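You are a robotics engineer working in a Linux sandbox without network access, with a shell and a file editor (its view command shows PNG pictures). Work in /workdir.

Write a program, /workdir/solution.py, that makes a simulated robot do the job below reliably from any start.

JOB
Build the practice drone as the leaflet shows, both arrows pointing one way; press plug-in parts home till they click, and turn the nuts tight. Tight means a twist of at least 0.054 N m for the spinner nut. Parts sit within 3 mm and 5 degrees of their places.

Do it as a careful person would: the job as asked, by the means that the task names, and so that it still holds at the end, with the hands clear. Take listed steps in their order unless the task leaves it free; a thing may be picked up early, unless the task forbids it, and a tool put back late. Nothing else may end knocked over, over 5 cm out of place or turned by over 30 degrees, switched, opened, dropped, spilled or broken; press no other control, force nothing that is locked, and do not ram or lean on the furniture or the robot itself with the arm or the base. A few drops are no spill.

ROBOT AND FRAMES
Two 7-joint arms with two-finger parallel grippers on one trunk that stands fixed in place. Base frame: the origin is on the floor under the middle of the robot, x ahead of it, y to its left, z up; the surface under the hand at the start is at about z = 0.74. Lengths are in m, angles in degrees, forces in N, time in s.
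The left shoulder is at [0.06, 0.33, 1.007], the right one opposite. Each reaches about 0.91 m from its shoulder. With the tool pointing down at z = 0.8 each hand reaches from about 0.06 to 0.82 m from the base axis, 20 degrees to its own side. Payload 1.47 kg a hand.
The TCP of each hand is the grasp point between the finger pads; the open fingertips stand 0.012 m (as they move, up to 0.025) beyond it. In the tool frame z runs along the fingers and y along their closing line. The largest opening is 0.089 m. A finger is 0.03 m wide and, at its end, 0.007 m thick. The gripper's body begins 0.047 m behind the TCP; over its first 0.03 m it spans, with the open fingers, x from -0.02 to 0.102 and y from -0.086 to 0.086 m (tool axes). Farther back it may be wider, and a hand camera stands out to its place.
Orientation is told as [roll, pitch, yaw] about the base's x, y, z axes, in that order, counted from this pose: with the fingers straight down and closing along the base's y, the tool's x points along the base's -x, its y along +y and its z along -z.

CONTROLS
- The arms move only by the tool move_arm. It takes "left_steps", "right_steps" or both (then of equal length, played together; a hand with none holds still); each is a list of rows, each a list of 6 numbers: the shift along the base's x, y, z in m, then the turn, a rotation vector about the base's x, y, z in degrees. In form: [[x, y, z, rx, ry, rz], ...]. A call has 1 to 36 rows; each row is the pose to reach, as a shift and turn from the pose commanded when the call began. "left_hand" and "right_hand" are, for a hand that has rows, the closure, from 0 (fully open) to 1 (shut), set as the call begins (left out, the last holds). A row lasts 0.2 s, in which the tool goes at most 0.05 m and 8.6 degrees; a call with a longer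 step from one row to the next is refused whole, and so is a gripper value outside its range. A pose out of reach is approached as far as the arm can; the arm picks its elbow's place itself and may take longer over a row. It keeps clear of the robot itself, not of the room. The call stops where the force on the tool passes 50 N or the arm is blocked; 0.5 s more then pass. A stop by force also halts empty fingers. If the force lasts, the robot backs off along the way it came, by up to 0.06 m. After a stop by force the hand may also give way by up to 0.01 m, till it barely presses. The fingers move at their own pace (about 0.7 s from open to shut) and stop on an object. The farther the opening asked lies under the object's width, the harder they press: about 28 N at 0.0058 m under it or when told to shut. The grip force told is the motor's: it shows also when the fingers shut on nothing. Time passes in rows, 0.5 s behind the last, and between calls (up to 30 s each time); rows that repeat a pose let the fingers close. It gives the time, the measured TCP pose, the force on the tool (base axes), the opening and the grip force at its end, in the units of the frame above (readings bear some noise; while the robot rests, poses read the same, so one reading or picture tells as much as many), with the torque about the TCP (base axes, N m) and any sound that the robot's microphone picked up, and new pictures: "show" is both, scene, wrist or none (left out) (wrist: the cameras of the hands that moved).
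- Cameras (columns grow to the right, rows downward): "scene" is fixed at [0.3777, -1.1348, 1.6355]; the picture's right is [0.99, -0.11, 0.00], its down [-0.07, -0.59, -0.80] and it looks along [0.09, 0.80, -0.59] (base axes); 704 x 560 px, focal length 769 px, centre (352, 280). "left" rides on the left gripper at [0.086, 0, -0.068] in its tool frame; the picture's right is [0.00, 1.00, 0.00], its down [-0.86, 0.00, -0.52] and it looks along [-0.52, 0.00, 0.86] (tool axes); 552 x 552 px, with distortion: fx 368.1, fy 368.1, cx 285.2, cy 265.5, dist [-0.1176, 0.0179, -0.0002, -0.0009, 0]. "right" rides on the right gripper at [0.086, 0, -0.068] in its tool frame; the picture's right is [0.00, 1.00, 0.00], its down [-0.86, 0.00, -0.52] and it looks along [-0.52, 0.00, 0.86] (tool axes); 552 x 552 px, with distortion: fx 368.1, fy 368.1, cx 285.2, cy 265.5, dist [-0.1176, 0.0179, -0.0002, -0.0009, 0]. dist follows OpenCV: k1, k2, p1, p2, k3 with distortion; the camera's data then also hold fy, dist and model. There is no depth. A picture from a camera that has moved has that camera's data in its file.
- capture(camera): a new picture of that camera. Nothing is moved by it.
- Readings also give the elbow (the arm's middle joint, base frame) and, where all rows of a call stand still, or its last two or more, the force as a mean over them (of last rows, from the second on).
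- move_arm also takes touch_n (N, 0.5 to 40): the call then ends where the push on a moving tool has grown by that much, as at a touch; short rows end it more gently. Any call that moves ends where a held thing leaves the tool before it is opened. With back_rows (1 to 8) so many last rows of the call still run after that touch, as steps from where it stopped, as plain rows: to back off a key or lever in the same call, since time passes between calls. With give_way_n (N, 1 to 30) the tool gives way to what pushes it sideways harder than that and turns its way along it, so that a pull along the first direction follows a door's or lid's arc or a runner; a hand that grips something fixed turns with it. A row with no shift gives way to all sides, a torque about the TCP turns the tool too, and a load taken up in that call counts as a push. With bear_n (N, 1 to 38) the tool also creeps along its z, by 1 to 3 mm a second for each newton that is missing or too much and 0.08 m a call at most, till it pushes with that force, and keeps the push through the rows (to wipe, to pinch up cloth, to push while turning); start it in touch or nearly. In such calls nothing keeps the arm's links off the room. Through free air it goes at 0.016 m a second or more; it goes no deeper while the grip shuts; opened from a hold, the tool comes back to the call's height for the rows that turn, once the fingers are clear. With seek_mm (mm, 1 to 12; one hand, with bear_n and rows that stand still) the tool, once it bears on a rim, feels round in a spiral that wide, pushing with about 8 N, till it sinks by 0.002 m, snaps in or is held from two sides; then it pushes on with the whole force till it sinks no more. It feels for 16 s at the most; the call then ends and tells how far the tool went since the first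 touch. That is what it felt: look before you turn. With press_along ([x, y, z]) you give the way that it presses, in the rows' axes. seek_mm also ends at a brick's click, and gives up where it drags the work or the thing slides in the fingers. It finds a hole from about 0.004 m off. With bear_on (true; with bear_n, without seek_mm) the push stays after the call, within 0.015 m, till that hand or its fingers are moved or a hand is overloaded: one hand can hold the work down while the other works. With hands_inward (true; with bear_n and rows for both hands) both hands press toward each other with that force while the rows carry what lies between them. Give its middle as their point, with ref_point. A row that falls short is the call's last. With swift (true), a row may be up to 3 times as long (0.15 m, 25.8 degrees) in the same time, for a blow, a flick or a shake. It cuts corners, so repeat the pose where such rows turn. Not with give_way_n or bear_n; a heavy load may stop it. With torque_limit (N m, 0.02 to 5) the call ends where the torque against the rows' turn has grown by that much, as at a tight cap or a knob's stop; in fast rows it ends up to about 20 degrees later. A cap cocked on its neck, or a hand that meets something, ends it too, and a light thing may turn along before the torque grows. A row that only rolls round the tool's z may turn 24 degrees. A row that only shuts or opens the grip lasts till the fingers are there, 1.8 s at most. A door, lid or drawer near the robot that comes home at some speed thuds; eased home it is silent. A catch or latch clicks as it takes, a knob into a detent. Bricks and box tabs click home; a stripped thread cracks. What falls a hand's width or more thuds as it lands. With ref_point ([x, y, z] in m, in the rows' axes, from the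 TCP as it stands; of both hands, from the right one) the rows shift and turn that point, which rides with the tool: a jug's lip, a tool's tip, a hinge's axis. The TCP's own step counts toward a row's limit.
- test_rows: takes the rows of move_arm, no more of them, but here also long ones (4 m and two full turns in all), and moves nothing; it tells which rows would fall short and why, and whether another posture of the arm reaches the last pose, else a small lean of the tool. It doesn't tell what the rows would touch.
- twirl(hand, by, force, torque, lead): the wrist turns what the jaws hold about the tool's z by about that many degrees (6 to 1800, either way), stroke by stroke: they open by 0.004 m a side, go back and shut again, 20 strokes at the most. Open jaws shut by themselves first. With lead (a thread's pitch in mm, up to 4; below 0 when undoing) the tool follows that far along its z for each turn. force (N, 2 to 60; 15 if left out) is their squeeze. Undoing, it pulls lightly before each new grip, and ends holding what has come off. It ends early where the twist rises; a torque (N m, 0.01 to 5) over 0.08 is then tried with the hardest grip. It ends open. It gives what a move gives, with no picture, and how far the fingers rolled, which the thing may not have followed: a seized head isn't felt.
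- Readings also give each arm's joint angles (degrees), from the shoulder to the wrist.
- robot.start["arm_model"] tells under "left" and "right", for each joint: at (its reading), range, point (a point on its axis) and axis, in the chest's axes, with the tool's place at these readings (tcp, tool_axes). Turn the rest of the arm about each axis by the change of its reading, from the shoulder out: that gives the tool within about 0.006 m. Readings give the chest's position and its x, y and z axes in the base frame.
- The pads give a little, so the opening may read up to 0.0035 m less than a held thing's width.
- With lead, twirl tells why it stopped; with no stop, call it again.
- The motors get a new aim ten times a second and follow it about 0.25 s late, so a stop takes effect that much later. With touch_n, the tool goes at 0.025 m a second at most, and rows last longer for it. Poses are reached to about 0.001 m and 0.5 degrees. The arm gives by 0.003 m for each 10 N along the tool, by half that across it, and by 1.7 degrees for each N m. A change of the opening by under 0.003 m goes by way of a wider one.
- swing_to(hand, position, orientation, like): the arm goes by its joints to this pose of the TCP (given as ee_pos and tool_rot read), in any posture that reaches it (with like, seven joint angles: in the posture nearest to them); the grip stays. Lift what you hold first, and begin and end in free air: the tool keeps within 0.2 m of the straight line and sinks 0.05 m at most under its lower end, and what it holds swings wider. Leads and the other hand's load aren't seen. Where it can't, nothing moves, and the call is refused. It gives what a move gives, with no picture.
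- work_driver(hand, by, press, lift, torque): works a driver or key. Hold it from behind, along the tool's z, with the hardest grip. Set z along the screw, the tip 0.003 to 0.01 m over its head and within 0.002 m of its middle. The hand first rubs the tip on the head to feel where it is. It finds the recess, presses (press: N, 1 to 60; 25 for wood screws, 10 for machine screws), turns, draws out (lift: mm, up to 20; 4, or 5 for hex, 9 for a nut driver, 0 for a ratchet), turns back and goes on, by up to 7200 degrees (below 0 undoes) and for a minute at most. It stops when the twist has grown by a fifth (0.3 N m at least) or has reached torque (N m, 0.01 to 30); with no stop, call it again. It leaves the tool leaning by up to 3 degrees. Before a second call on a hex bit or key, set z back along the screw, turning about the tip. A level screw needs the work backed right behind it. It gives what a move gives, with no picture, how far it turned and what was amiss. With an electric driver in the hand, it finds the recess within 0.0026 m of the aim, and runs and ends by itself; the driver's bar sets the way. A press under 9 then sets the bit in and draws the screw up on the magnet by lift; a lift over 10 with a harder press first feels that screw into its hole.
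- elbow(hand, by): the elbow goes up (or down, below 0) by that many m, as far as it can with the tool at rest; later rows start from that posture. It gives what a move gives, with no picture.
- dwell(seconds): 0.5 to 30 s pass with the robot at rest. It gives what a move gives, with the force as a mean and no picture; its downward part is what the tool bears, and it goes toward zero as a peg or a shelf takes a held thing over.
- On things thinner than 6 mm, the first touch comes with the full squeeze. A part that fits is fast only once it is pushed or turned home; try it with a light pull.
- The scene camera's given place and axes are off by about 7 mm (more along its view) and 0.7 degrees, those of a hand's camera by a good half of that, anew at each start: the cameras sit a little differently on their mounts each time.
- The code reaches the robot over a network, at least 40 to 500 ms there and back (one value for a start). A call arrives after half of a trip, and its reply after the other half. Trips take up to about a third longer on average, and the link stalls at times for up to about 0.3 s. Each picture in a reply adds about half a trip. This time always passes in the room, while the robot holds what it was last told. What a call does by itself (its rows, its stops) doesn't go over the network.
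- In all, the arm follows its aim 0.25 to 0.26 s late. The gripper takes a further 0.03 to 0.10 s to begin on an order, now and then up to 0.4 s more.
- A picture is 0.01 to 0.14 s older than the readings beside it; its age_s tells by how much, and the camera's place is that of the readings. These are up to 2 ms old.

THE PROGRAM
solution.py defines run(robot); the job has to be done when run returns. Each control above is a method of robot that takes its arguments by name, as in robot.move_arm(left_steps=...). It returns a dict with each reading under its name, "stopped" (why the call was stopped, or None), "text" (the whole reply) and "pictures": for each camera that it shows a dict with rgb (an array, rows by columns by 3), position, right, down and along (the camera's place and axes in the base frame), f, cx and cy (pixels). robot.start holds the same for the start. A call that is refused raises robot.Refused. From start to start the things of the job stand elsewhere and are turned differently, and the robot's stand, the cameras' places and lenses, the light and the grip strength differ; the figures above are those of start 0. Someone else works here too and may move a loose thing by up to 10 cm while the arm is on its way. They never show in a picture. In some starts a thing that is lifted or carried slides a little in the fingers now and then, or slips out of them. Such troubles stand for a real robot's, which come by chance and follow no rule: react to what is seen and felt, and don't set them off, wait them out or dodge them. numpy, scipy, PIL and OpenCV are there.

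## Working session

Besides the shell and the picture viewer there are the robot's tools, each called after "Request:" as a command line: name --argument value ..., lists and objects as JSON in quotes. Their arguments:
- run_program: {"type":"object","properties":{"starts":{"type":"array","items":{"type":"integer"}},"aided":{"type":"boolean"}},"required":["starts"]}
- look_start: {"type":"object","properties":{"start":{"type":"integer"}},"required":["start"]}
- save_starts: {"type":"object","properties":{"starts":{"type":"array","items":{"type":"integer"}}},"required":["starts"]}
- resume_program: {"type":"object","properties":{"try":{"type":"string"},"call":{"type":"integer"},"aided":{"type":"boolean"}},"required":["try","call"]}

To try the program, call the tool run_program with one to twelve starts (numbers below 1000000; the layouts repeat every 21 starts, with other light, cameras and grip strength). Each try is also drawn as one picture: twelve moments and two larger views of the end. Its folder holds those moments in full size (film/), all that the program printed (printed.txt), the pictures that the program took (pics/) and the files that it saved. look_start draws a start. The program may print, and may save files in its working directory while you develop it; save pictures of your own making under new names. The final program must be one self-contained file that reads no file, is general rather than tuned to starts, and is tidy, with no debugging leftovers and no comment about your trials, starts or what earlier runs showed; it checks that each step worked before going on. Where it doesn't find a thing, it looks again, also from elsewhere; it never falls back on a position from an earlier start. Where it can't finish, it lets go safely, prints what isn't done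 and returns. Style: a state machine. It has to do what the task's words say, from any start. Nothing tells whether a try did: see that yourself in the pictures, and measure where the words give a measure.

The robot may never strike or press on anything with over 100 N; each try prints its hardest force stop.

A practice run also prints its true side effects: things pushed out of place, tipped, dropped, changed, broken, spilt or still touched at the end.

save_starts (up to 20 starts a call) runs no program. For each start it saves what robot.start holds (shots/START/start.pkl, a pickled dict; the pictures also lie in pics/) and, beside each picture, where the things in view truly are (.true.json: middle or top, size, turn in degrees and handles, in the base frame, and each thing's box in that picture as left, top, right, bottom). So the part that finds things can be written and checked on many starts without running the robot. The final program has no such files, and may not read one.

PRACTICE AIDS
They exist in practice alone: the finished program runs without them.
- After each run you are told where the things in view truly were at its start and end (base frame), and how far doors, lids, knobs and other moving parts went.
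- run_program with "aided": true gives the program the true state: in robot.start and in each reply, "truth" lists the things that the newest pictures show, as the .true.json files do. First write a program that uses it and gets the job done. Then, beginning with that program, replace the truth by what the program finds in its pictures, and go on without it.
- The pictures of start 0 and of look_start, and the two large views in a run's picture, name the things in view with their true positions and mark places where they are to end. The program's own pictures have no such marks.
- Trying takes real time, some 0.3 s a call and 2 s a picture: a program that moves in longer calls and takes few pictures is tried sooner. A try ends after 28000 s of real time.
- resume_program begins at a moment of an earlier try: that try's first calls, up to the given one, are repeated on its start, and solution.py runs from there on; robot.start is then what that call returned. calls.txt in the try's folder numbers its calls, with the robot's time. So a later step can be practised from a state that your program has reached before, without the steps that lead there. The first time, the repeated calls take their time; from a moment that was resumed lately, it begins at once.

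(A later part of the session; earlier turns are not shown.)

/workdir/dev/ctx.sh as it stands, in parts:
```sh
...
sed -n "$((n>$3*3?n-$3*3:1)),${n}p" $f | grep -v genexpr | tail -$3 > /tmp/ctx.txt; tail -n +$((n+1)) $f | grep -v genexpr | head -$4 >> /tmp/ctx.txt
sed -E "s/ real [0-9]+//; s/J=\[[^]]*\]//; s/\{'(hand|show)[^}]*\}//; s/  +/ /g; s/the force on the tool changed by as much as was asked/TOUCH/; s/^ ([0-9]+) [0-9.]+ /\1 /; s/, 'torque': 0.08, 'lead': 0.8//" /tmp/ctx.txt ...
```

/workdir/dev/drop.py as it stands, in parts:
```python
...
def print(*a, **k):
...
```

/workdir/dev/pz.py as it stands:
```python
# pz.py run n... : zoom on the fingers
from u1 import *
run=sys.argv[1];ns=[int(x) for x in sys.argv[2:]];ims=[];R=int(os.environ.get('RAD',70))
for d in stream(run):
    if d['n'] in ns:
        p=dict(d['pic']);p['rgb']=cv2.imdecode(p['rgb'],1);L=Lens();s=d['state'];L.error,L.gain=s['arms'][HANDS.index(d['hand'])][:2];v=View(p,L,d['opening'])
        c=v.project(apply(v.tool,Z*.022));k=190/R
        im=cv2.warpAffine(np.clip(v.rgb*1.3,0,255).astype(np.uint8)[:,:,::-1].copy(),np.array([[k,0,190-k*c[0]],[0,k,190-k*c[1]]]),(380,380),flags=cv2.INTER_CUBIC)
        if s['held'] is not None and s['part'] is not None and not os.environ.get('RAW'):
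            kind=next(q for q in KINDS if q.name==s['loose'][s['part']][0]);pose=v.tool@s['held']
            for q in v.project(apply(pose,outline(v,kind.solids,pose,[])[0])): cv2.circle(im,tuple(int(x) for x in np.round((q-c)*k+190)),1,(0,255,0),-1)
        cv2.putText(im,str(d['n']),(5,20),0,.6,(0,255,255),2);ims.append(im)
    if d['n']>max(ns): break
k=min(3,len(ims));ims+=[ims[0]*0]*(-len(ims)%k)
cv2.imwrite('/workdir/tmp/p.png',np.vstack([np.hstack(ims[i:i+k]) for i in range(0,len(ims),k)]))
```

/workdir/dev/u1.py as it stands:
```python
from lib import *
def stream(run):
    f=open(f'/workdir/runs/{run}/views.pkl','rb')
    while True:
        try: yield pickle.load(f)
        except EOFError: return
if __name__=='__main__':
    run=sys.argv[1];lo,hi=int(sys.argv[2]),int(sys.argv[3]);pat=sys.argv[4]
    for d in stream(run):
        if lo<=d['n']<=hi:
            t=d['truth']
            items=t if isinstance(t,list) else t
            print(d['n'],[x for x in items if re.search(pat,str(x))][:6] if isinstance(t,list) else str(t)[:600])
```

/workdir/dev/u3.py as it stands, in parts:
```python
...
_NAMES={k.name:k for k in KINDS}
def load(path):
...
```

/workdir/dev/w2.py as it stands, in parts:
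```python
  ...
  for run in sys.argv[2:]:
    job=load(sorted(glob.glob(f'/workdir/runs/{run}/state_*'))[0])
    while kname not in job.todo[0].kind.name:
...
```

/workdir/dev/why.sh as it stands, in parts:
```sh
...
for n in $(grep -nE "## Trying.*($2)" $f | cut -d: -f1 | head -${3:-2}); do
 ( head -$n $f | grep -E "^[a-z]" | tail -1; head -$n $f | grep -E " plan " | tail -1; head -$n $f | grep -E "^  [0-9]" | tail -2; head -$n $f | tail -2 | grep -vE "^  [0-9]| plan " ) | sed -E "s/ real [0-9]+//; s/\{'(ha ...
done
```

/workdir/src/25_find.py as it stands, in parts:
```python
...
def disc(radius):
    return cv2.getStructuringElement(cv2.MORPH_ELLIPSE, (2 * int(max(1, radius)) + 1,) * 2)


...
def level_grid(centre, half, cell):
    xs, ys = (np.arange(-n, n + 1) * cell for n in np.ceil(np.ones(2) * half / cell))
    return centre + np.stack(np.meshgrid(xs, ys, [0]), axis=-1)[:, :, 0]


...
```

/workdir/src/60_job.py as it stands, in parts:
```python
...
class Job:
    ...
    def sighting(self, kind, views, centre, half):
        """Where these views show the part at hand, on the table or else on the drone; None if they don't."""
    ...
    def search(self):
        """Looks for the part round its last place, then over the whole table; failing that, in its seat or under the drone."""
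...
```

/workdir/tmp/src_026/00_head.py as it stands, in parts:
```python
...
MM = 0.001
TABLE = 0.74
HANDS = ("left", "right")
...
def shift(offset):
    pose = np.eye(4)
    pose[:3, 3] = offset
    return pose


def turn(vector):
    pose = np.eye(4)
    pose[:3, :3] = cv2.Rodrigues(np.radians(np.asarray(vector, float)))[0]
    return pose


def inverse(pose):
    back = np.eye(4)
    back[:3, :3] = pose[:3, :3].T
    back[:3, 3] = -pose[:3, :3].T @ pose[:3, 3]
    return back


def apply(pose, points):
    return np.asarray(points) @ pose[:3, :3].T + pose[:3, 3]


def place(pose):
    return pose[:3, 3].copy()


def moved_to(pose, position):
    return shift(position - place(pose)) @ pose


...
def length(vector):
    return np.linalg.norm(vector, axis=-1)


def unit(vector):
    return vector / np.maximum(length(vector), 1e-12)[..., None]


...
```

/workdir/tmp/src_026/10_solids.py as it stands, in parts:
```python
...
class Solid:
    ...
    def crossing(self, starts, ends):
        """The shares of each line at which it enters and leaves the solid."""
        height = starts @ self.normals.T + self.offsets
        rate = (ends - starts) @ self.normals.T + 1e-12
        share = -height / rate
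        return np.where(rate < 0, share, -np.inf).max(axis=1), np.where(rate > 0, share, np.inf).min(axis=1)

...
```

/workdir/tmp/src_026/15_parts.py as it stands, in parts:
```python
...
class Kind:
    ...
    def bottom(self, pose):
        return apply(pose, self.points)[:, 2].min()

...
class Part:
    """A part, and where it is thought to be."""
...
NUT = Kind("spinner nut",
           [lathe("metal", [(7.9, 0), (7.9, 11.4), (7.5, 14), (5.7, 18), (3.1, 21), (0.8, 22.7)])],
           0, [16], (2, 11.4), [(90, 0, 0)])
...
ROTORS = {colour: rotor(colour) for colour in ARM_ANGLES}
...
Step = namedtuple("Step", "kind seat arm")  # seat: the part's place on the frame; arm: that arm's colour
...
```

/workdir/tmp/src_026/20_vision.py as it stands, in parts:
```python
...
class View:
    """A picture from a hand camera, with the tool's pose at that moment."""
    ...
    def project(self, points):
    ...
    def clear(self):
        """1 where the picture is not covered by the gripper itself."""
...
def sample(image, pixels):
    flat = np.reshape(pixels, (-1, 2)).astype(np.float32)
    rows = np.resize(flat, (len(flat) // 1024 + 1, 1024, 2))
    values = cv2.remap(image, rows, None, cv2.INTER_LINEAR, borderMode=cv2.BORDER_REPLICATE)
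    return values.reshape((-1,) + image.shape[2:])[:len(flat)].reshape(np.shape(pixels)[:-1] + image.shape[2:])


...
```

```bash
cd /workdir/dev && RAD=45 python pz.py 027_start48 960 962 965 && cp ../tmp/p.png ../tmp/a.png && RAD=45 python pz.py 027_start49 661 663 666 && python -c "
import cv2,numpy as np
a,b=cv2.imread('../tmp/a.png'),cv2.imread('../tmp/p.png');b=np.pad(b,((0,0),(0,a.shape[1]-b.shape[1]),(0,0)));cv2.imwrite('../tmp/p.png',np.vstack([a,b]))"; cd ..; sed -n '1,182p' src/20_vision.py
```

```text
# ---------------------------------------------------------------- pictures

MOUNT = shift([0.0865, 0, -0.068]) @ turn(Z * 90) @ turn(X * -31.15)
TABLE_RGB = np.array([78, 106, 126])
HUES = {  # hue, its tolerance, least saturation
    "red": (0, 10, 0.42), "orange": (21, 10, 0.5), "yellow": (48, 13, 0.45), "green": (135, 28, 0.3),
    "teal": (181, 11, 0.45), "blue": (224, 11, 0.5), "purple": (268, 22, 0.3),
}

Seen = namedtuple("Seen", "solids pose")
Edges = namedtuple("Edges", "view points normals pixels found")
Fit = namedtuple("Fit", "pose score count")


def table_pixels(rgb):
    rgb = rgb[::4, ::4].reshape(-1, 3) + 1.0
    blue, green = np.log(rgb[:, 2] / rgb[:, 0]), np.log(rgb[:, 1] / rgb[:, 0])
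    return rgb[(blue > 0.25) & (blue < 0.95) & (green > 0.45 * blue) & (green < 0.85 * blue) & (rgb[:, 2] > 50)]


class Lens:
    """What is learnt about one hand camera: its error of mounting and its colour cast."""

    def __init__(self):
        self.error = np.zeros(7)  # shift in mm, turn in degrees, zoom in per cent
        self.gain = np.ones(3)

    def balance(self, views):
        """Sets the gain so that the blue table has the same colour in every camera."""
        self.gain = TABLE_RGB / np.median(np.concatenate([table_pixels(view.rgb[:330]) for view in views]), axis=0)


class View:
    """A picture from a hand camera, with the tool's pose at that moment."""

    def __init__(self, picture, lens, opening):
        self.rgb, self.lens, self.opening = picture["rgb"], lens, opening
        self.focal = np.array([picture["f"], picture.get("fy", picture["f"])])
        self.centre = np.array([picture["cx"], picture["cy"]])
        self.distortion = np.array(picture.get("dist", np.zeros(5)), float)
        self.given = shift(picture["position"])
        self.given[:3, :3] = Rotation.from_matrix(np.c_[picture["right"], picture["down"], picture["along"]]).as_matrix()
        self.tool = self.given @ inverse(MOUNT)

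    @property
    def camera(self):
        return self.given @ shift(self.lens.error[:3] * MM) @ turn(self.lens.error[3:6])

    @property
    def gripper(self):
        return Seen(fingers(round(self.opening / MM), 0.7), self.tool)

    def project(self, points):
        local = apply(inverse(self.camera), points)
        depth = np.maximum(local[..., 2], 1e-3)
        a, b = local[..., 0] / depth, local[..., 1] / depth
        k1, k2, p1, p2 = self.distortion[:4]
        r = a * a + b * b
        bent = 1 + k1 * r + k2 * r * r
        flat = np.stack([a * bent + 2 * p1 * a * b + p2 * (r + 2 * a * a),
                         b * bent + p1 * (r + 2 * b * b) + 2 * p2 * a * b], axis=-1)
        return flat * self.focal * (1 + self.lens.error[6] / 100) + self.centre

    def rays(self, pixels):
        flat = (np.reshape(pixels, (-1, 1, 2)) - self.centre) / (self.focal * (1 + self.lens.error[6] / 100))
        flat = cv2.undistortPoints(flat, np.eye(3), self.distortion)[:, 0]
        return unit(np.c_[flat, np.ones(len(flat))]) @ self.camera[:3, :3].T

    def holds(self, pixels, border=4):
        return ((pixels > border) & (pixels < np.array(self.rgb.shape[1::-1]) - 1 - border)).all(axis=-1)

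    def developed(self):
        """The picture, smoothed and brought to the usual colours and brightness."""
        rgb = self.rgb * self.lens.gain
        table = table_pixels(rgb)
        if len(table) > 1000:
            rgb *= np.clip(TABLE_RGB[2] / np.percentile(table[:, 2], 60), 0.7, 1.5)
        return np.uint16(64 * cv2.GaussianBlur(rgb.astype(np.float32), (0, 0), 0.7))

    @property
    def image(self):
        return self.developed * np.float32(1 / 64)

    @property
    def clear(self):
        """1 where the picture is not covered by the gripper itself."""
        clear = np.ones(self.rgb.shape[:2], np.uint8)
        for solid in fingers(round(self.opening / MM), 2):
            pixels = np.clip(self.project(apply(self.tool, solid.points)), -3000, 3000)
            cv2.fillConvexPoly(clear, cv2.convexHull(pixels.astype(np.int32)), 0)
        clear[-45:] = 0
        return clear

    def masks(self):
        hue, saturation, value = cv2.split(cv2.cvtColor(self.image / 255, cv2.COLOR_RGB2HSV))
        masks = {name: (abs(wrap(hue - middle)) < spread) & (saturation > least) & (value > 0.14)
                 for name, (middle, spread, least) in HUES.items()}
        masks["table"] = (abs(hue - 205) < 13) & (saturation > 0.24) & (saturation < 0.54) & (value > 0.24)
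        masks["black"] = (value < 0.17) | ((value < 0.42) & (saturation < 0.24))
        masks["grey"] = (value > 0.22) & (saturation < 0.24)
        masks["white"] = (value > 0.48) & (saturation < 0.22)
        masks["metal"] = saturation < 0.28
        return {name: np.packbits(mask, axis=1) for name, mask in masks.items()}

    def mask(self, colour):
        return np.unpackbits(self.masks[colour], axis=1, count=self.rgb.shape[1])


def sample(image, pixels):
    flat = np.reshape(pixels, (-1, 2)).astype(np.float32)
    rows = np.resize(flat, (len(flat) // 1024 + 1, 1024, 2))
    values = cv2.remap(image, rows, None, cv2.INTER_LINEAR, borderMode=cv2.BORDER_REPLICATE)
    return values.reshape((-1,) + image.shape[2:])[:len(flat)].reshape(np.shape(pixels)[:-1] + image.shape[2:])


def hidden(view, points, things):
    covered = np.zeros(len(points), bool)
    for thing in things:
        back = inverse(thing.pose)
        eye, local = apply(back, place(view.camera)), apply(back, points)
        for solid in thing.solids:
            covered |= solid.hides(eye, local)
    return covered


def outline(view, solids, pose, others, spacing=4):
    """Visible points on the outlines of the solids, with their normals in the picture and colours."""
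    points, normals, colours = [], [], []
    for solid in solids:
        pixels = np.clip(view.project(apply(pose, solid.points)), -900, 1400)
        ring = cv2.convexHull(pixels.astype(np.float32), returnPoints=False)[:, 0]
        ends = np.roll(ring, -1)
        sides = length(pixels[ends] - pixels[ring]) + 1e-6
        count = max(8, int(sides.sum() / spacing))
        run = np.interp((np.arange(count) + 0.5) / count * sides.sum(), np.r_[0, np.cumsum(sides)], np.arange(len(ring) + 1))
        first, second = ring[run.astype(int)], ends[run.astype(int)]
        points.append(solid.points[first] + (solid.points[second] - solid.points[first]) * (run % 1)[:, None])
        normals.append(unit(pixels[second] - pixels[first])[:, ::-1] * [1, -1])
        colours += [solid.colour] * count
    points, normals, colours = np.concatenate(points), np.concatenate(normals), np.array(colours)
    pixels = view.project(apply(pose, points))
    keep = view.holds(pixels)
    keep[keep] = ~hidden(view, apply(pose, points[keep]), [Seen(solids, pose), view.gripper, *others])
    if keep.any():
        eye = apply(inverse(pose), place(view.camera))
        past = eye + view.rays(pixels[keep] + 1.5 * normals[keep]) @ pose[:3, :3]
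        alike = np.zeros(len(past), bool)
        for solid in solids:
            alike |= solid.hides(eye, past) & (colours[keep] == solid.colour)
        keep[keep] = ~alike
    return points[keep], normals[keep], colours[keep]


def match_edges(view, solids, pose, reach, others=()):
    """Looks along each normal, up to reach pixels, for the edge where that colour ends."""
    points, normals, colours = outline(view, solids, pose, others)
    steps = np.arange(-reach - 4, reach + 5)
    start = view.project(apply(pose, points))
    lines = start[:, None] + normals[:, None] * steps[:, None]
    profile = sample(view.developed, lines) / 64
    slope = length(profile[:, 4:-2] - profile[:, 2:-4])
    inside = np.zeros(lines.shape[:2])
    for colour in set(colours):
        inside[colours == colour] = sample(view.mask(colour), lines[colours == colour])
    before, after = (inside[:, 1:-7] + inside[:, 2:-6]) / 2, (inside[:, 6:-2] + inside[:, 7:-1]) / 2
    left, middle, right = slope[:, :-2], slope[:, 1:-1], slope[:, 2:]
    merit = np.sqrt(middle) * (0.25 + before * (1.5 - after)) * np.exp(-0.7 * (steps[4:-4] / reach) ** 2)
    merit *= (middle >= left) & (middle > right) & (middle > 7)
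    best = np.arange(len(points)), merit.argmax(axis=1)
    bend = np.minimum(left[best] - 2 * middle[best] + right[best], -1e-3)
    offset = steps[4:-4][best[1]] + np.clip((left[best] - right[best]) / (2 * bend), -0.5, 0.5)
    return Edges(view, points, normals, start + normals * offset[:, None], merit[best] > 0)


def misses(edges, pose):
    """How many pixels each found edge lies off the outline at this pose."""
    away = edges.view.project(apply(pose, edges.points)) - edges.pixels
    return (away * edges.normals).sum(axis=1)[edges.found]
```

View /workdir/tmp/p.png

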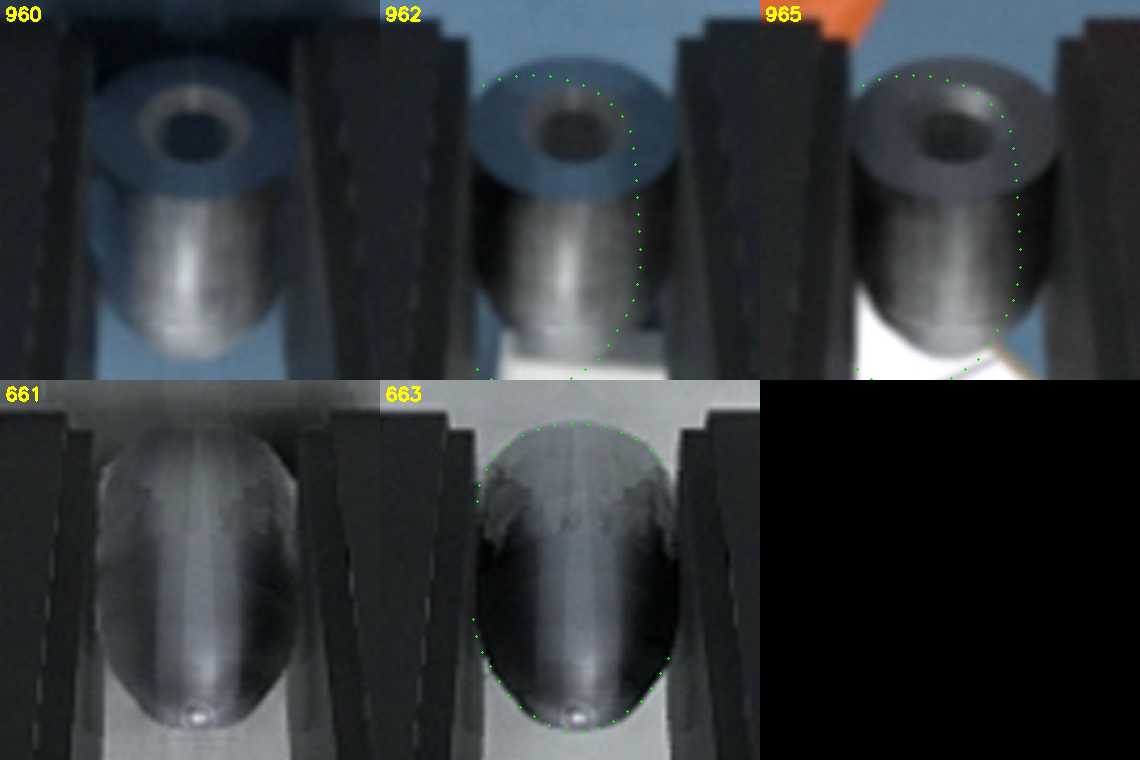

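```bash
cd /workdir && awk '/held thing left/{c++} c>=2' runs/027_start48/trace.txt | grep -E "find |^##|^search|^inspect|plan |'show'" | sed -E "s/ real [0-9]+//; s/^  ([0-9]+) .*'show'.*/p\1/; s/ +/ /g; s/spinner //; s/stopped in row.*hand\): //; s/; the comm.*//" | tr '\n' ' ' | sed -E 's/(inspect|search|##)/\n\1/g; s/find nut: \[\]//g; s/ +/ /g' | cut -c1-330 | head -60
```

```text
## Trying again: the held thing left the tool p486 p489 
search [nut] p492 p494 find nut: ['0.70 [ 727.5 -139.3 0. ] y16.6 t0.0', '0.53 [ 523.6 -485. 7.9] y-83.7 t90.0'] 
inspect [nut] plan fit direct=True right cost 5 lean 0 w16 from [ 727.5 -139.3 0. ] y16.6 t0.0 to [432.8 83.3 69.5] y8.8 t0.0 0.1s p496 p498 find nut: ['0.62 [ 734.4 -135. 7.9] y-56.2 t90.0'] find nut: ['0.62 [ 718.4 -142.8 7.9] y110.5 t90.0'] plan fit direct=False right cost 69 lean 90 w16 from [ 718.4 -142.8 7.9] y110.5 t90.0 
inspect [nut] plan fit direct=False right cost 77 lean 75 w16 from [ 739.2 -249.9 7.9] y-99.5 t90.0 to [ 729.5 -252.9 4. ] y170.5 t15.0 0.5s p520 p524 find nut: ['0.71 [ 724.8 -243.1 7.9] y69.1 t90.0'] plan fit direct=False right cost 108 lean 75 w16 from [ 724.8 -243.1 7.9] y69.1 t90.0 to [ 735.2 -250.2 7.9] y-80.9 t90.0 0.7s p
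inspect [nut] plan fit direct=False right cost 65 lean 30 w16 from [ 735.2 -250.2 7.9] y-80.9 t90.0 to [ 728.5 -252.9 4. ] y-170.9 t15.0 0.4s p548 p552 find nut: ['0.62 [ 735.7 -250.3 7.9] y-81.1 t90.0'] find nut: ['0.61 [ 735.5 -250. 7.9] y-80.6 t90.0', '0.52 [ 718.9 -251.6 7.9] y92.8 t90.0'] find nut: ['0.59 [ 727.1 -252.9 0. 
inspect [nut] plan fit direct=True right cost 10 lean 0 w16 from [ 730.5 -252.9 2. ] y-171.1 t15.0 to [432.8 83.3 69.5] y-66.2 t0.0 0.1s p577 p581 find nut: ['0.71 [ 732.1 -255.4 0. ] y-23.7 t0.0'] plan fit direct=True right cost 5 lean 0 w16 from [ 732.1 -255.4 0. ] y-23.7 t0.0 to [432.8 83.3 69.5] y-51.2 t0.0 0.2s p585 p589 p5
## Fitted: nut on the red arm 
inspect [nut] plan fit direct=True right cost 9 lean 0 w16 from [ 578. -288. 0.] y-55.0 t0.0 to [644.2 60.9 69.5] y-21.3 t0.0 0.6s p617 p621 find nut: ['0.66 [ 578.1 -287.4 0. ] y-44.7 t0.0'] find nut: ['0.63 [ 578.1 -287.4 0. ] y-42.2 t0.0'] find nut: ['0.62 [ 578. -287.3 0. ] y-0.3 t0.0'] plan fit direct=True right cost 9 lean
## Trying again: the nut has moved p634 p637 
inspect [nut] plan fit direct=True right cost 9 lean 0 w16 from [ 578.1 -287.4 0. ] y-44.7 t0.0 to [643.8 61.1 69.5] y-36.3 t0.0 0.5s p640 p643 find nut: ['0.66 [ 578.2 -287.4 0. ] y15.7 t0.0'] find nut: ['0.67 [ 578.2 -287.3 0. ] y13.6 t0.0'] plan fit direct=True right cost 9 lean 0 w16 from [ 578.2 -287.3 0. ] y13.6 t0.0 to [6
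## Fitted: nut on the green arm 
inspect [nut] plan fit direct=True right cost 3 lean 0 w16 from [ 631. -430.1 0. ] y3.9 t0.0 to [ 619.6 -152.5 69.5] y38.2 t0.0 0.2s p677 p681 find nut: ['0.75 [ 630.9 -431.5 0. ] y48.2 t0.0'] plan fit direct=True right cost 3 lean 0 w16 from [ 630.9 -431.5 0. ] y48.2 t0.0 to [ 619.6 -152.5 69.5] y83.2 t0.0 0.2s p686 p690 p692 p
## Fitted: nut on the blue arm 
inspect [nut] plan fit direct=False right cost 12 lean 10 w16 from [ 785.1 -370. 0. ] y-15.7 t0.0 to [ 734. -364. 0.] y-15.7 t0.0 1.0s p717 p722 find nut: ['0.82 [ 786.7 -370.9 0. ] y10.8 t0.0'] plan fit direct=False right cost 12 lean 10 w16 from [ 786.7 -370.9 0. ] y10.8 t0.0 to [ 734. -364. 0.] y10.8 t0.0 0.9s p726 p730 p732 
## Trying again: the held thing left the tool p741 p744 
search [nut] p750 p752 find nut: ['0.65 [ 804.2 -482.4 7.9] y-170.7 t90.0'] find nut: ['0.74 [ 592. -119.9 22. ] y0.6 t0.0'] find nut: ['0.65 [ 804.2 -482.4 7.9] y-170.8 t90.0'] 
inspect [nut] plan fit direct=False None 0.3s p755 p758 find nut: ['0.51 [ 648.6 -161.4 46. ] y2.0 t0.0'] 
## Trying again: the nut is not where it was p766 p769 
search [nut] p772 p774 find nut: ['0.62 [ 517.2 -471.8 0. ] y1.6 t0.0', '0.59 [ 390.8 -285.9 7.9] y104.6 t90.0', '0.51 [562.1 200.7 0. ] y-0.4 t0.0'] find nut: ['0.55 [ 409.3 -270.7 22. ] y17.9 t0.0', '0.53 [ 524. -432.8 22. ] y-0.7 t0.0'] find nut: ['0.53 [ 522.8 -138. 0. ] y3.4 t0.0'] 
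inspect [nut] plan fit direct=False None 0.3s p777 p781 
## Trying again: the nut is not where it was p789 p792 
search [nut] p795 p797 find nut: ['0.58 [ 694.3 -751.7 0. ] y-2.2 t0.0', '0.57 [ 505.3 -286.3 7.9] y94.1 t90.0'] 
inspect [nut] plan fit direct=False right cost 22 lean 10 w16 from [ 694.3 -751.7 0. ] y-2.2 t0.0 to [ 632. -686. 0.] y-2.2 t0.0 0.8s p801 p805 
## Trying again: the nut is not where it was p813 p816 
search [nut] p819 p823 find nut: ['0.66 [ 793.5 -467.1 7.9] y49.5 t90.0', '0.51 [ 872.4 -525.3 0. ] y-2.6 t0.0'] 
inspect [nut] plan fit direct=False right cost 118 lean 105 w16 from [ 793.5 -467.1 7.9] y49.5 t90.0 to [ 734.7 -446.2 7.9] y-70.5 t90.0 0.5s p828 p833 find nut: ['0.64 [ 804.8 -481.7 7.9] y-168.9 t90.0'] find nut: ['0.64 [ 804.8 -481.7 7.9] y-169.2 t90.0'] plan fit direct=False right cost 42 lean 30 w16 from [ 804.8 -481.7 7.9]
## Trying again: it found no way there; nothing moved p845 p848 
inspect [nut] plan fit direct=False right cost 48 lean 30 w16 from [ 804.8 -481.7 7.9] y-168.9 t90.0 to [ 723. -457.2 4. ] y-18.9 t15.0 0.4s p852 p857 find nut: ['0.65 [ 804.8 -481.9 7.9] y-170.2 t90.0'] find nut: ['0.66 [ 804.8 -481.9 7.9] y-170.2 t90.0'] plan fit direct=False right cost 89 lean 75 w16 from [ 804.8 -481.9 7.9] 
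inspect [nut] plan fit direct=False right cost 70 lean 30 w16 from [ 732.7 -463.9 7.9] y-110.2 t90.0 to [ 723. -457.2 4. ] y-20.2 t15.0 0.5s p882 p886 find nut: ['0.73 [ 732.3 -467.7 7.9] y-109.9 t90.0'] plan fit direct=False right cost 71 lean 30 w16 from [ 732.3 -467.7 7.9] y-109.9 t90.0 to [ 721. -463.2 4. ] y-19.9 t15.0 0.6s
inspect [nut] plan fit direct=True right cost 10 lean 0 w16 from [ 721. -463.2 2. ] y-19.9 t15.0 to [ 408.6 -127.3 69.5] y113.2 t0.0 0.1s p911 p915 find nut: ['0.73 [ 724.5 -461.2 0. ] y-23.3 t0.0'] plan fit direct=True right cost 3 lean 0 w16 from [ 724.5 -461.2 0. ] y-23.3 t0.0 to [ 408.6 -127.3 69.5] y8.2 t0.0 0.2s p920 p924 
## Trying again: the held thing left the tool p937 p940 
search [nut] p943 p945 find nut: ['0.59 [ 580.3 -274.5 7.9] y-69.9 t90.0', '0.57 [ 523.5 -483.7 7.9] y-86.5 t90.0'] find nut: ['0.64 [ 563.8 -269.5 7.9] y64.0 t90.0'] find nut: ['0.59 [ 580.2 -274.7 7.9] y-70.4 t90.0'] 
inspect [nut] plan fit direct=False right cost 67 lean 75 w16 from [ 563.8 -269.5 7.9] y64.0 t90.0 to [ 579.6 -292.4 4. ] y-146.0 t15.0 0.9s p947 p951 find nut: ['0.56 [ 582.3 -275.6 7.9] y-94.4 t90.0'] find nut: ['0.56 [ 582.3 -275.6 7.9] y-94.0 t90.0'] find nut: ['0.61 [ 573. -275.4 0. ] y7.1 t0.0'] plan fit direct=True right 
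## Trying again: the nut has left its shaft p977 p980 
search [nut] p983 p985 find nut: ['0.65 [ 415.9 -202.8 7.9] y-155.1 t90.0', '0.56 [ 324.4 -160.7 0. ] y2.8 t0.0'] find nut: ['0.73 [ 418.4 -204.8 7.9] y-143.1 t90.0', '0.55 [ 335.4 -147.8 22. ] y-0.4 t0.0'] 
inspect [nut] plan fit direct=False left cost 47 lean 75 w16 from [ 418.4 -204.8 7.9] y-143.1 t90.0 to [ 507.3 -224.6 7.9] y-83.1 t90.0 1.3s p990 p992 find nut: ['0.64 [ 414.8 -201. 7.9] y-146.3 t90.0'] find nut: ['0.62 [ 411.1 -194.2 0. ] y40.6 t0.0'] plan fit direct=False left cost 47 lean 75 w16 from [ 414.8 -201. 7.9] y-146.
inspect [nut] plan fit direct=False left cost 43 lean 30 w16 from [ 507.3 -225.3 7.9] y-86.3 t90.0 to [ 495.1 -226.2 4. ] y93.7 t15.0 0.9s p1012 p1017 find nut: ['0.70 [ 507.5 -225.9 7.9] y-87.5 t90.0'] find nut: ['0.64 [ 507.4 -225.9 7.9] y-87.3 t90.0'] find nut: ['0.65 [ 507.5 -225.9 7.9] y-87.5 t90.0'] plan fit direct=False l
inspect [nut] plan fit direct=True right cost 7 lean 0 w16 from [ 495.1 -226.1 2. ] y92.5 t15.0 to [ 404.2 -124.5 69.5] y82.1 t0.0 0.1s p1043 p1047 find nut: ['0.70 [ 494.3 -228.4 0. ] y-9.7 t0.0'] plan fit direct=True right cost 4 lean 0 w16 from [ 494.3 -228.4 0. ] y-9.7 t0.0 to [ 404.8 -125.3 69.5] y-37.9 t0.0 0.2s p1052 p105
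## Fitted: nut on the yellow arm p1080 p1083 
## The drone is built. 
## done 16/16 sim 3113.6 
```

```bash
cd /workdir && cat > dev/n1.py <<'EOF'
# collect all nut sightings (inspect/search) with their views into tmp/nuts/*.pkl
from u1 import *
os.makedirs('/workdir/tmp/nuts',exist_ok=True)
for run in sys.argv[1:]:
    run=run.rstrip('/').split('/')[-1];groups=[];cur=[];st=None;res=None
    for l in open(f'/workdir/runs/{run}/trace.txt'):
        m=re.match(r"  (\d+) .*'show'",l)
        if m: cur.append(int(m[1]))
        if re.match(r'(search|inspect|survey|recover)',l): cur=[];st=l.split()[0]
        if 'find spinner nut' in l and cur: groups.append((st,cur));cur=[]
    want={n for g in groups for n in g[1]};D={d['n']:d for d in stream(run) if d['n'] in want}
    for st,g in groups: pickle.dump([D[n] for n in g],open(f'/workdir/tmp/nuts/{run}_{g[0]:04d}_{st}.pkl','wb'))
EOF
cd dev; python n1.py ../runs/02[3-7]_*; ls ../tmp/nuts | sed 's/.*_//' | sort | uniq -c; du -sh ../tmp/nuts; cat > nl.py <<'EOF'
from u1 import *
from u3 import load,_NAMES
_jobs={}
def case(name):
    path=glob.glob(f'/workdir/tmp/nuts/{name}*')[0];D=pickle.load(open(path,'rb'));run=name[:11]
    if run not in _jobs: _jobs.clear();_jobs[run]=load(sorted(glob.glob(f'/workdir/runs/{run}/state_*'))[0])
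    job=_jobs[run];s=D[-1]['state']
    if 'survey' in path: job=load(sorted(glob.glob(f'/workdir/runs/{run}/state_*'))[0])
    else:
        job.frame=s['frame'];job.done=[Step(_NAMES[n],a,b) for n,a,b in s['done'] if n in _NAMES]
        L=[Part(_NAMES.get(n) or ROTORS[n.split()[0]],p) for n,p in s['loose']];job.loose=L;job.part=None if s['part'] is None else L[s['part']]
    views=[]
    for d in D:
        p=dict(d['pic']);p['rgb']=cv2.imdecode(p['rgb'],1);views.append(View(p,job.arms[HANDS.index(d['hand'])].lens,d['opening']))
    truth={(tuple(t['centre']),t['yaw'],t['tilt']) for d in D for t in d['truth'] or [] if 'nut' in t['name']}
    return job,views,truth
def names(pat): return sorted(os.path.basename(f)[:-4] for f in glob.glob('/workdir/tmp/nuts/*') if re.search(pat,f))
def zoom(v,point,size=200,rad=.024,poses=(),gain=1.25):
    c=v.project(point);k=size/2/(rad*v.focal[0]/length(place(v.camera)-point))
    im=cv2.warpAffine(np.clip(v.image*gain,0,255).astype(np.uint8)[:,:,::-1].copy(),np.array([[k,0,size/2-k*c[0]],[0,k,size/2-k*c[1]]]),(size,size),flags=cv2.INTER_CUBIC)
    for pose,col in zip(poses,[(0,255,0),(0,0,255)]):
        if pose is not None:
            cv2.polylines(im,[cv2.convexHull(np.int32(8*((v.project(apply(pose,NUT.points))-c)*k+size/2)))],True,col,1,cv2.LINE_AA,3)
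    return im
def sheet(ims,k=6,out='/workdir/tmp/p.png'):
    ims=list(ims)+[ims[0]*0]*(-len(ims)%k);cv2.imwrite(out,np.vstack([np.hstack(ims[i:i+k]) for i in range(0,len(ims),k)]))
EOF
cat > n2.py <<'EOF'
from nl import *
ims=[]
for n in ['027_start48_0496','027_start48_0520','027_start48_0548','027_start48_0617','027_start48_0828','027_start48_0947','027_start48_0990','027_start48_1043']+names('027_start(49|50|47).*inspect')[1:14:2]:
    job,views,tr=case(n)
    ims+=[zoom(v,job.part.middle) for v in views];cv2.putText(ims[-2],n[9:16],(3,14),0,.45,(0,255,255),1)
sheet(ims)
EOF
python n2.py
```

```text
    267 inspect.pkl
     72 search.pkl
     40 survey.pkl
260M	../tmp/nuts
```

View /workdir/tmp/p.png

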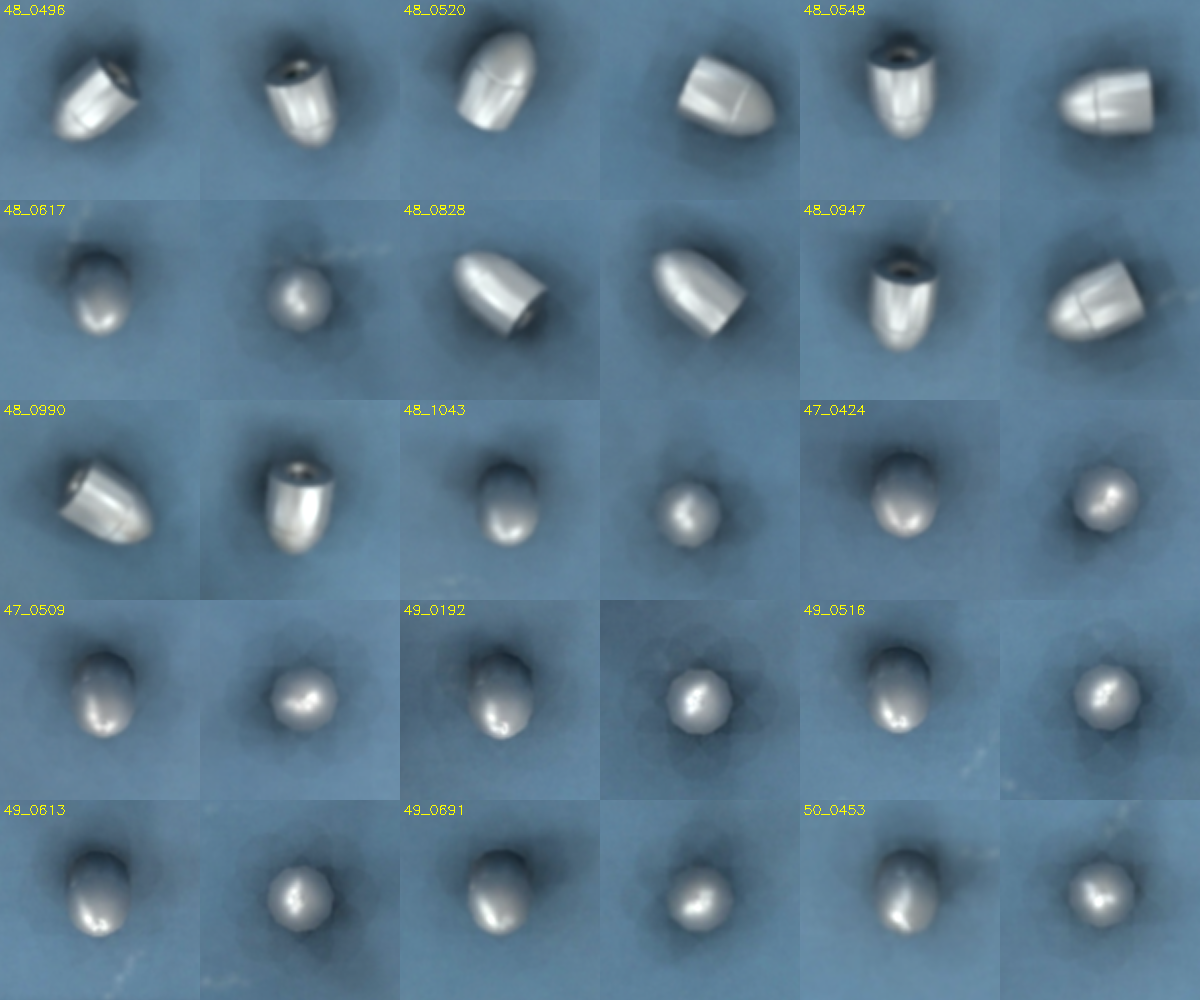

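```bash
cd /workdir && sed -n 1,62p src/10_solids.py; sed -n 1,100p src/00_head.py
```

```text
# ---------------------------------------------------------------- solids

class Solid:
    """A convex piece of one colour, from its corners in millimetres."""

    def __init__(self, colour, corners):
        hull = ConvexHull(np.array(corners, float))
        planes = np.unique(hull.equations.round(5), axis=0)
        self.colour = colour
        self.points = hull.points[hull.vertices] * MM
        self.normals, self.offsets = planes[:, :3], planes[:, 3] * MM
        self.middle = self.points.mean(axis=0)
        self.radius = length(self.points - self.middle).max()

    def crossing(self, starts, ends):
        """The shares of each line at which it enters and leaves the solid."""
        height = starts @ self.normals.T + self.offsets
        rate = (ends - starts) @ self.normals.T + 1e-12
        share = -height / rate
        return np.where(rate < 0, share, -np.inf).max(axis=1), np.where(rate > 0, share, np.inf).min(axis=1)

    def hides(self, eye, points, beyond=-0.3 * MM):
        rays = points - eye
        near = length(np.cross(unit(rays), self.middle - eye)) < self.radius
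        if near.any():
            enter, leave = self.crossing(eye, points[near])
            near[near] = (enter < leave) & (leave > 0) & (enter < 1 + beyond / length(rays[near]))
        return near


def lathe(colour, profile, at=(0, 0), sides=24):
    """A solid of revolution from (radius, z) pairs."""
    angles = np.arange(sides) * 2 * np.pi / sides
    return Solid(colour, [(at[0] + radius * np.cos(a), at[1] + radius * np.sin(a), z)
                          for radius, z in profile for a in angles])


def block(colour, levels, at=(0, 0)):
    """A box from (half x, half y, z) levels."""
    return Solid(colour, [(at[0] + i * x, at[1] + j * y, z) for x, y, z in levels for i in (-1, 1) for j in (-1, 1)])


def slab(colour, half_outline, low, high):
    """A prism whose outline is mirrored in x."""
    return Solid(colour, [(i * x, y, z) for x, y in half_outline for i in (-1, 1) for z in (low, high)])


def spun(solid, angle):
    return Solid(solid.colour, apply(turn(Z * angle), solid.points) / MM)


def lifted(solid, height):
    return Solid(solid.colour, solid.points / MM + Z * height)


def corners(solids):
    return np.concatenate([solid.points for solid in solids])


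OPEN = 0.0888


"""Builds the practice drone with two arms, guided by the hand cameras.

The job is a state machine (class Job). It surveys the table, calibrates both hand
cameras on the drone's frame and brings the frame into reach if need be. Each part
then goes through find, plan, grasp, carry, insert (or screw) and check, in the
leaflet's order. A part that lies, is too far off or has shifted in the fingers is
stood on a free spot first.

Poses are 4x4 matrices in the base frame; lengths are in metres, angles in degrees.
"""
import contextlib
import functools
import itertools
import re
from collections import namedtuple

import cv2
import numpy as np
from scipy.optimize import least_squares
from scipy.spatial import ConvexHull
from scipy.spatial.transform import Rotation

MM = 0.001
TABLE = 0.74
HANDS = ("left", "right")
X, Y, Z = np.eye(3)


# ---------------------------------------------------------------- geometry

def shift(offset):
    pose = np.eye(4)
    pose[:3, 3] = offset
    return pose


def turn(vector):
    pose = np.eye(4)
    pose[:3, :3] = cv2.Rodrigues(np.radians(np.asarray(vector, float)))[0]
    return pose


def inverse(pose):
    back = np.eye(4)
    back[:3, :3] = pose[:3, :3].T
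    back[:3, 3] = -pose[:3, :3].T @ pose[:3, 3]
    return back


def apply(pose, points):
    return np.asarray(points) @ pose[:3, :3].T + pose[:3, 3]


def place(pose):
    return pose[:3, 3].copy()


def moved_to(pose, position):
    return shift(position - place(pose)) @ pose


def raised(pose, height):
    return shift(Z * height) @ pose


def nudged(pose, step):
    """The pose shifted by step[:3] and turned about its own origin by step[3:]."""
    return moved_to(turn(step[3:]) @ pose, place(pose) + step[:3])


def step_between(start, end):
    spin = Rotation.from_matrix(end[:3, :3] @ start[:3, :3].T).as_rotvec(degrees=True)
    return np.r_[place(end) - place(start), spin]


def length(vector):
    return np.linalg.norm(vector, axis=-1)


def unit(vector):
    return vector / np.maximum(length(vector), 1e-12)[..., None]


def bearing(vector):
    return np.degrees(np.arctan2(vector[1], vector[0]))


def wrap(angle, period=360):
    return (angle + period / 2) % period - period / 2


def angle_between(a, b):
    return np.degrees(np.arccos(np.clip(unit(a) @ unit(b), -1, 1)))


def tool_pose(position, heading, lean=0):
    """Fingers down, camera side toward heading; lean swings the fingers that way."""
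    return shift(position) @ turn(Z * heading) @ turn(-Y * lean) @ turn(X * 180)
```

```bash
cd /workdir/dev && cat > n3.py <<'EOF'
from nl import *
S=NUT.solids[0]
def geometry(pose,eye,grid):
    back=inverse(pose);e=apply(back,eye);ends=apply(back,grid.reshape(-1,3))
    enter,leave=S.crossing(e,ends);cover=enter<leave
    hit=e+(ends-e)*np.clip(enter,0,2)[:,None]
    n=S.normals[(hit@S.normals.T+S.offsets).argmax(axis=1)]@pose[:3,:3].T
    d=unit(grid.reshape(-1,3)-eye);r=d-2*(d*n).sum(1)[:,None]*n
    floor=NUT.bottom(pose);g=eye+d*((floor-eye[2])/d[:,2])[:,None];c=apply(pose,Z*9*MM)
    ao=np.minimum((c[2]-floor)*(9*MM)**2/length(g-c)**3,1)
    sh=grid.shape[:2];return [x.reshape(sh) for x in (cover,n[:,2],r[:,2],ao,length((g-c)[:,:2]),-(d*n).sum(1))]
def blur(a): return cv2.GaussianBlur(np.float32(a),(0,0),1.0)
def resid(views,pose,c):
    out=[]
    for v in views:
        grid=level_grid(c,18*MM,.75*MM);w=length(grid-c)<18*MM;I=sample(v.image,v.project(grid))
        cov,nz,rz,ao,_,_=geometry(pose,place(v.camera),grid)
        A=np.stack([blur(b)[w] for b in (~cov,~cov*ao,cov,cov*np.clip(rz+.5,0,1),cov*np.maximum(rz,0))],1)
        out.append((I[w]-A@np.linalg.lstsq(A,I[w],rcond=None)[0]).ravel())
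    return np.concatenate(out)
if __name__=='__main__':
  from scipy.optimize import minimize
  rows=[];ims=[]
  for n,yaw in [('027_start48_0496',-60),('027_start48_0548',-81),('027_start48_0828',-169),('027_start48_0947',-94),('027_start48_0990',-146),('027_start48_1043',None),('027_start48_0617',None)]+[(n,None) for n in names('027_start(49|50|47).*inspect')[1:14:3]]:
    job,views,tr=case(n);c=apply(job.sighting(NUT,views,job.part.middle,.054),NUT.middle)
    rest=NUT.rests[yaw is not None];c[2]=TABLE+apply(rest,NUT.middle)[2]
    P=lambda x:shift(c+np.r_[x[:2],0]*MM)@turn(Z*((yaw or 0)+x[2]*5))@moved_to(rest,0)@shift(-NUT.middle)
    r=minimize(lambda x:(resid(views,P(x),c)**2).mean(),[0,0,0],method='Nelder-Mead',options=dict(initial_simplex=np.r_[[[0,0,0]],np.eye(3)*1.5],xatol=.05,fatol=.1))
    print(n,r.x.round(1),round(r.fun**.5,1));pose=P(r.x)
    for v in views:
        grid=level_grid(c,35*MM,.75*MM);I=sample(v.image,v.project(grid));B=np.median(I[length(grid-c)>30*MM],axis=0)
        G=geometry(pose,place(v.camera),grid);inner=cv2.erode(np.uint8(G[0]),disc(1));outer=cv2.erode(np.uint8(~G[0]),disc(1))
        rows.append(np.c_[np.stack([inner,outer,*G[1:],G[0]*0+(yaw is not None)],-1).reshape(-1,8),I.reshape(-1,3),np.tile(B,(I.size//3,1))]);ims.append(zoom(v,c,poses=[pose]))
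  sheet(ims);R=np.concatenate(rows);np.save('../tmp/shade.npy',R)
  for ly in 0,1:
    print('lying',ly)
    for lo in np.arange(-1,1,.2):
        q=R[(R[:,0]>0)&(R[:,3]>lo)&(R[:,3]<=lo+.2)&(R[:,7]==ly)];print(f' rz {lo+.1:.1f}',len(q),q[:,8:11].mean(0).round(),q[:,8:11].std(0).round())
    for lo in range(4,34,3):
        q=R[(R[:,1]>0)&(R[:,5]>lo*MM)&(R[:,5]<=(lo+3)*MM)&(R[:,7]==ly)]
        if len(q): print(f' out {lo+1.5}',len(q),(q[:,8:11]/q[:,11:]).mean(0).round(2),q[:,4].mean().round(2))
EOF
python n3.py
```

```text
027_start48_0496 [-1.1 -0.6  0.6] 9.9
027_start48_0548 [ 0.2 -0.9  0.6] 9.6
027_start48_0828 [-0.6  0.3  0.2] 11.8
027_start48_0947 [-2.2  0.3  1.1] 9.4
027_start48_0990 [ 1.3 -0.9 -1.2] 12.1
027_start48_1043 [-1.1 -0.7  1. ] 8.1
027_start48_0617 [-1.1 -0.4  0.8] 8.2
027_start47_0424_inspect [-1.2  0.1 -0.1] 8.3
027_start47_0553_inspect [13.2  2.  -1.2] 20.7
027_start49_0516_inspect [-1.1 -0.1  0.9] 10.3
027_start49_0650_inspect [ 0.1 -0.5  0.4] 12.0
027_start50_0453_inspect [-0.7  0.2  0.8] 8.5
lying 0
 rz -0.9 802 [55. 67. 76.] [22. 19. 16.]
 rz -0.7 1003 [78. 90. 98.] [20. 16. 13.]
 rz -0.5 213 [ 87.  98. 105.] [20. 17. 15.]
 rz -0.3 773 [ 85.  96. 103.] [22. 19. 16.]
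 rz -0.1 1112 [106. 114. 119.] [23. 21. 18.]
 rz 0.1 219 [116. 123. 126.] [31. 29. 27.]
 rz 0.3 854 [131. 137. 139.] [31. 30. 29.]
 rz 0.5 78 [154. 158. 158.] [27. 27. 27.]
 rz 0.7 132 [154. 158. 158.] [25. 25. 24.]
 rz 0.9 60 [148. 153. 154.] [39. 37. 35.]
 out 8.5 1122 [0.65 0.66 0.66] 0.33
 out 11.5 4042 [0.72 0.73 0.73] 0.23
 out 14.5 5427 [0.8  0.81 0.82] 0.15
 out 17.5 7012 [0.85 0.86 0.87] 0.1
 out 20.5 8406 [0.9  0.91 0.92] 0.07
 out 23.5 9559 [0.93 0.93 0.94] 0.05
 out 26.5 10661 [0.95 0.95 0.96] 0.03
 out 29.5 11798 [0.97 0.97 0.98] 0.02
 out 32.5 12651 [0.98 0.98 0.99] 0.02
lying 1
 rz -0.9 859 [59. 69. 76.] [22. 22. 21.]
 rz -0.7 104 [76. 88. 97.] [11. 10.  9.]
 rz -0.5 170 [ 87.  98. 106.] [13. 11. 10.]
 rz -0.3 540 [100. 110. 117.] [14. 13. 11.]
 rz -0.1 261 [114. 122. 127.] [14. 13. 12.]
 rz 0.1 574 [130. 138. 141.] [19. 18. 16.]
 rz 0.3 638 [135. 142. 145.] [19. 18. 17.]
 rz 0.5 390 [165. 171. 172.] [20. 20. 20.]
 rz 0.7 864 [156. 162. 163.] [21. 21. 20.]
 rz 0.9 952 [160. 166. 167.] [21. 21. 20.]
 out 5.5 20 [0.56 0.56 0.55] 0.58
 out 8.5 342 [0.61 0.6  0.6 ] 0.37
 out 11.5 2168 [0.66 0.65 0.65] 0.23
 out 14.5 3718 [0.76 0.75 0.75] 0.14
 out 17.5 5003 [0.84 0.83 0.83] 0.09
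 out 20.5 6187 [0.9 0.9 0.9] 0.06
 out 23.5 7146 [0.94 0.94 0.94] 0.04
 out 26.5 8036 [0.96 0.96 0.97] 0.03
 out 29.5 8947 [0.98 0.98 0.98] 0.02
 out 32.5 9346 [0.99 0.99 0.99] 0.02
```

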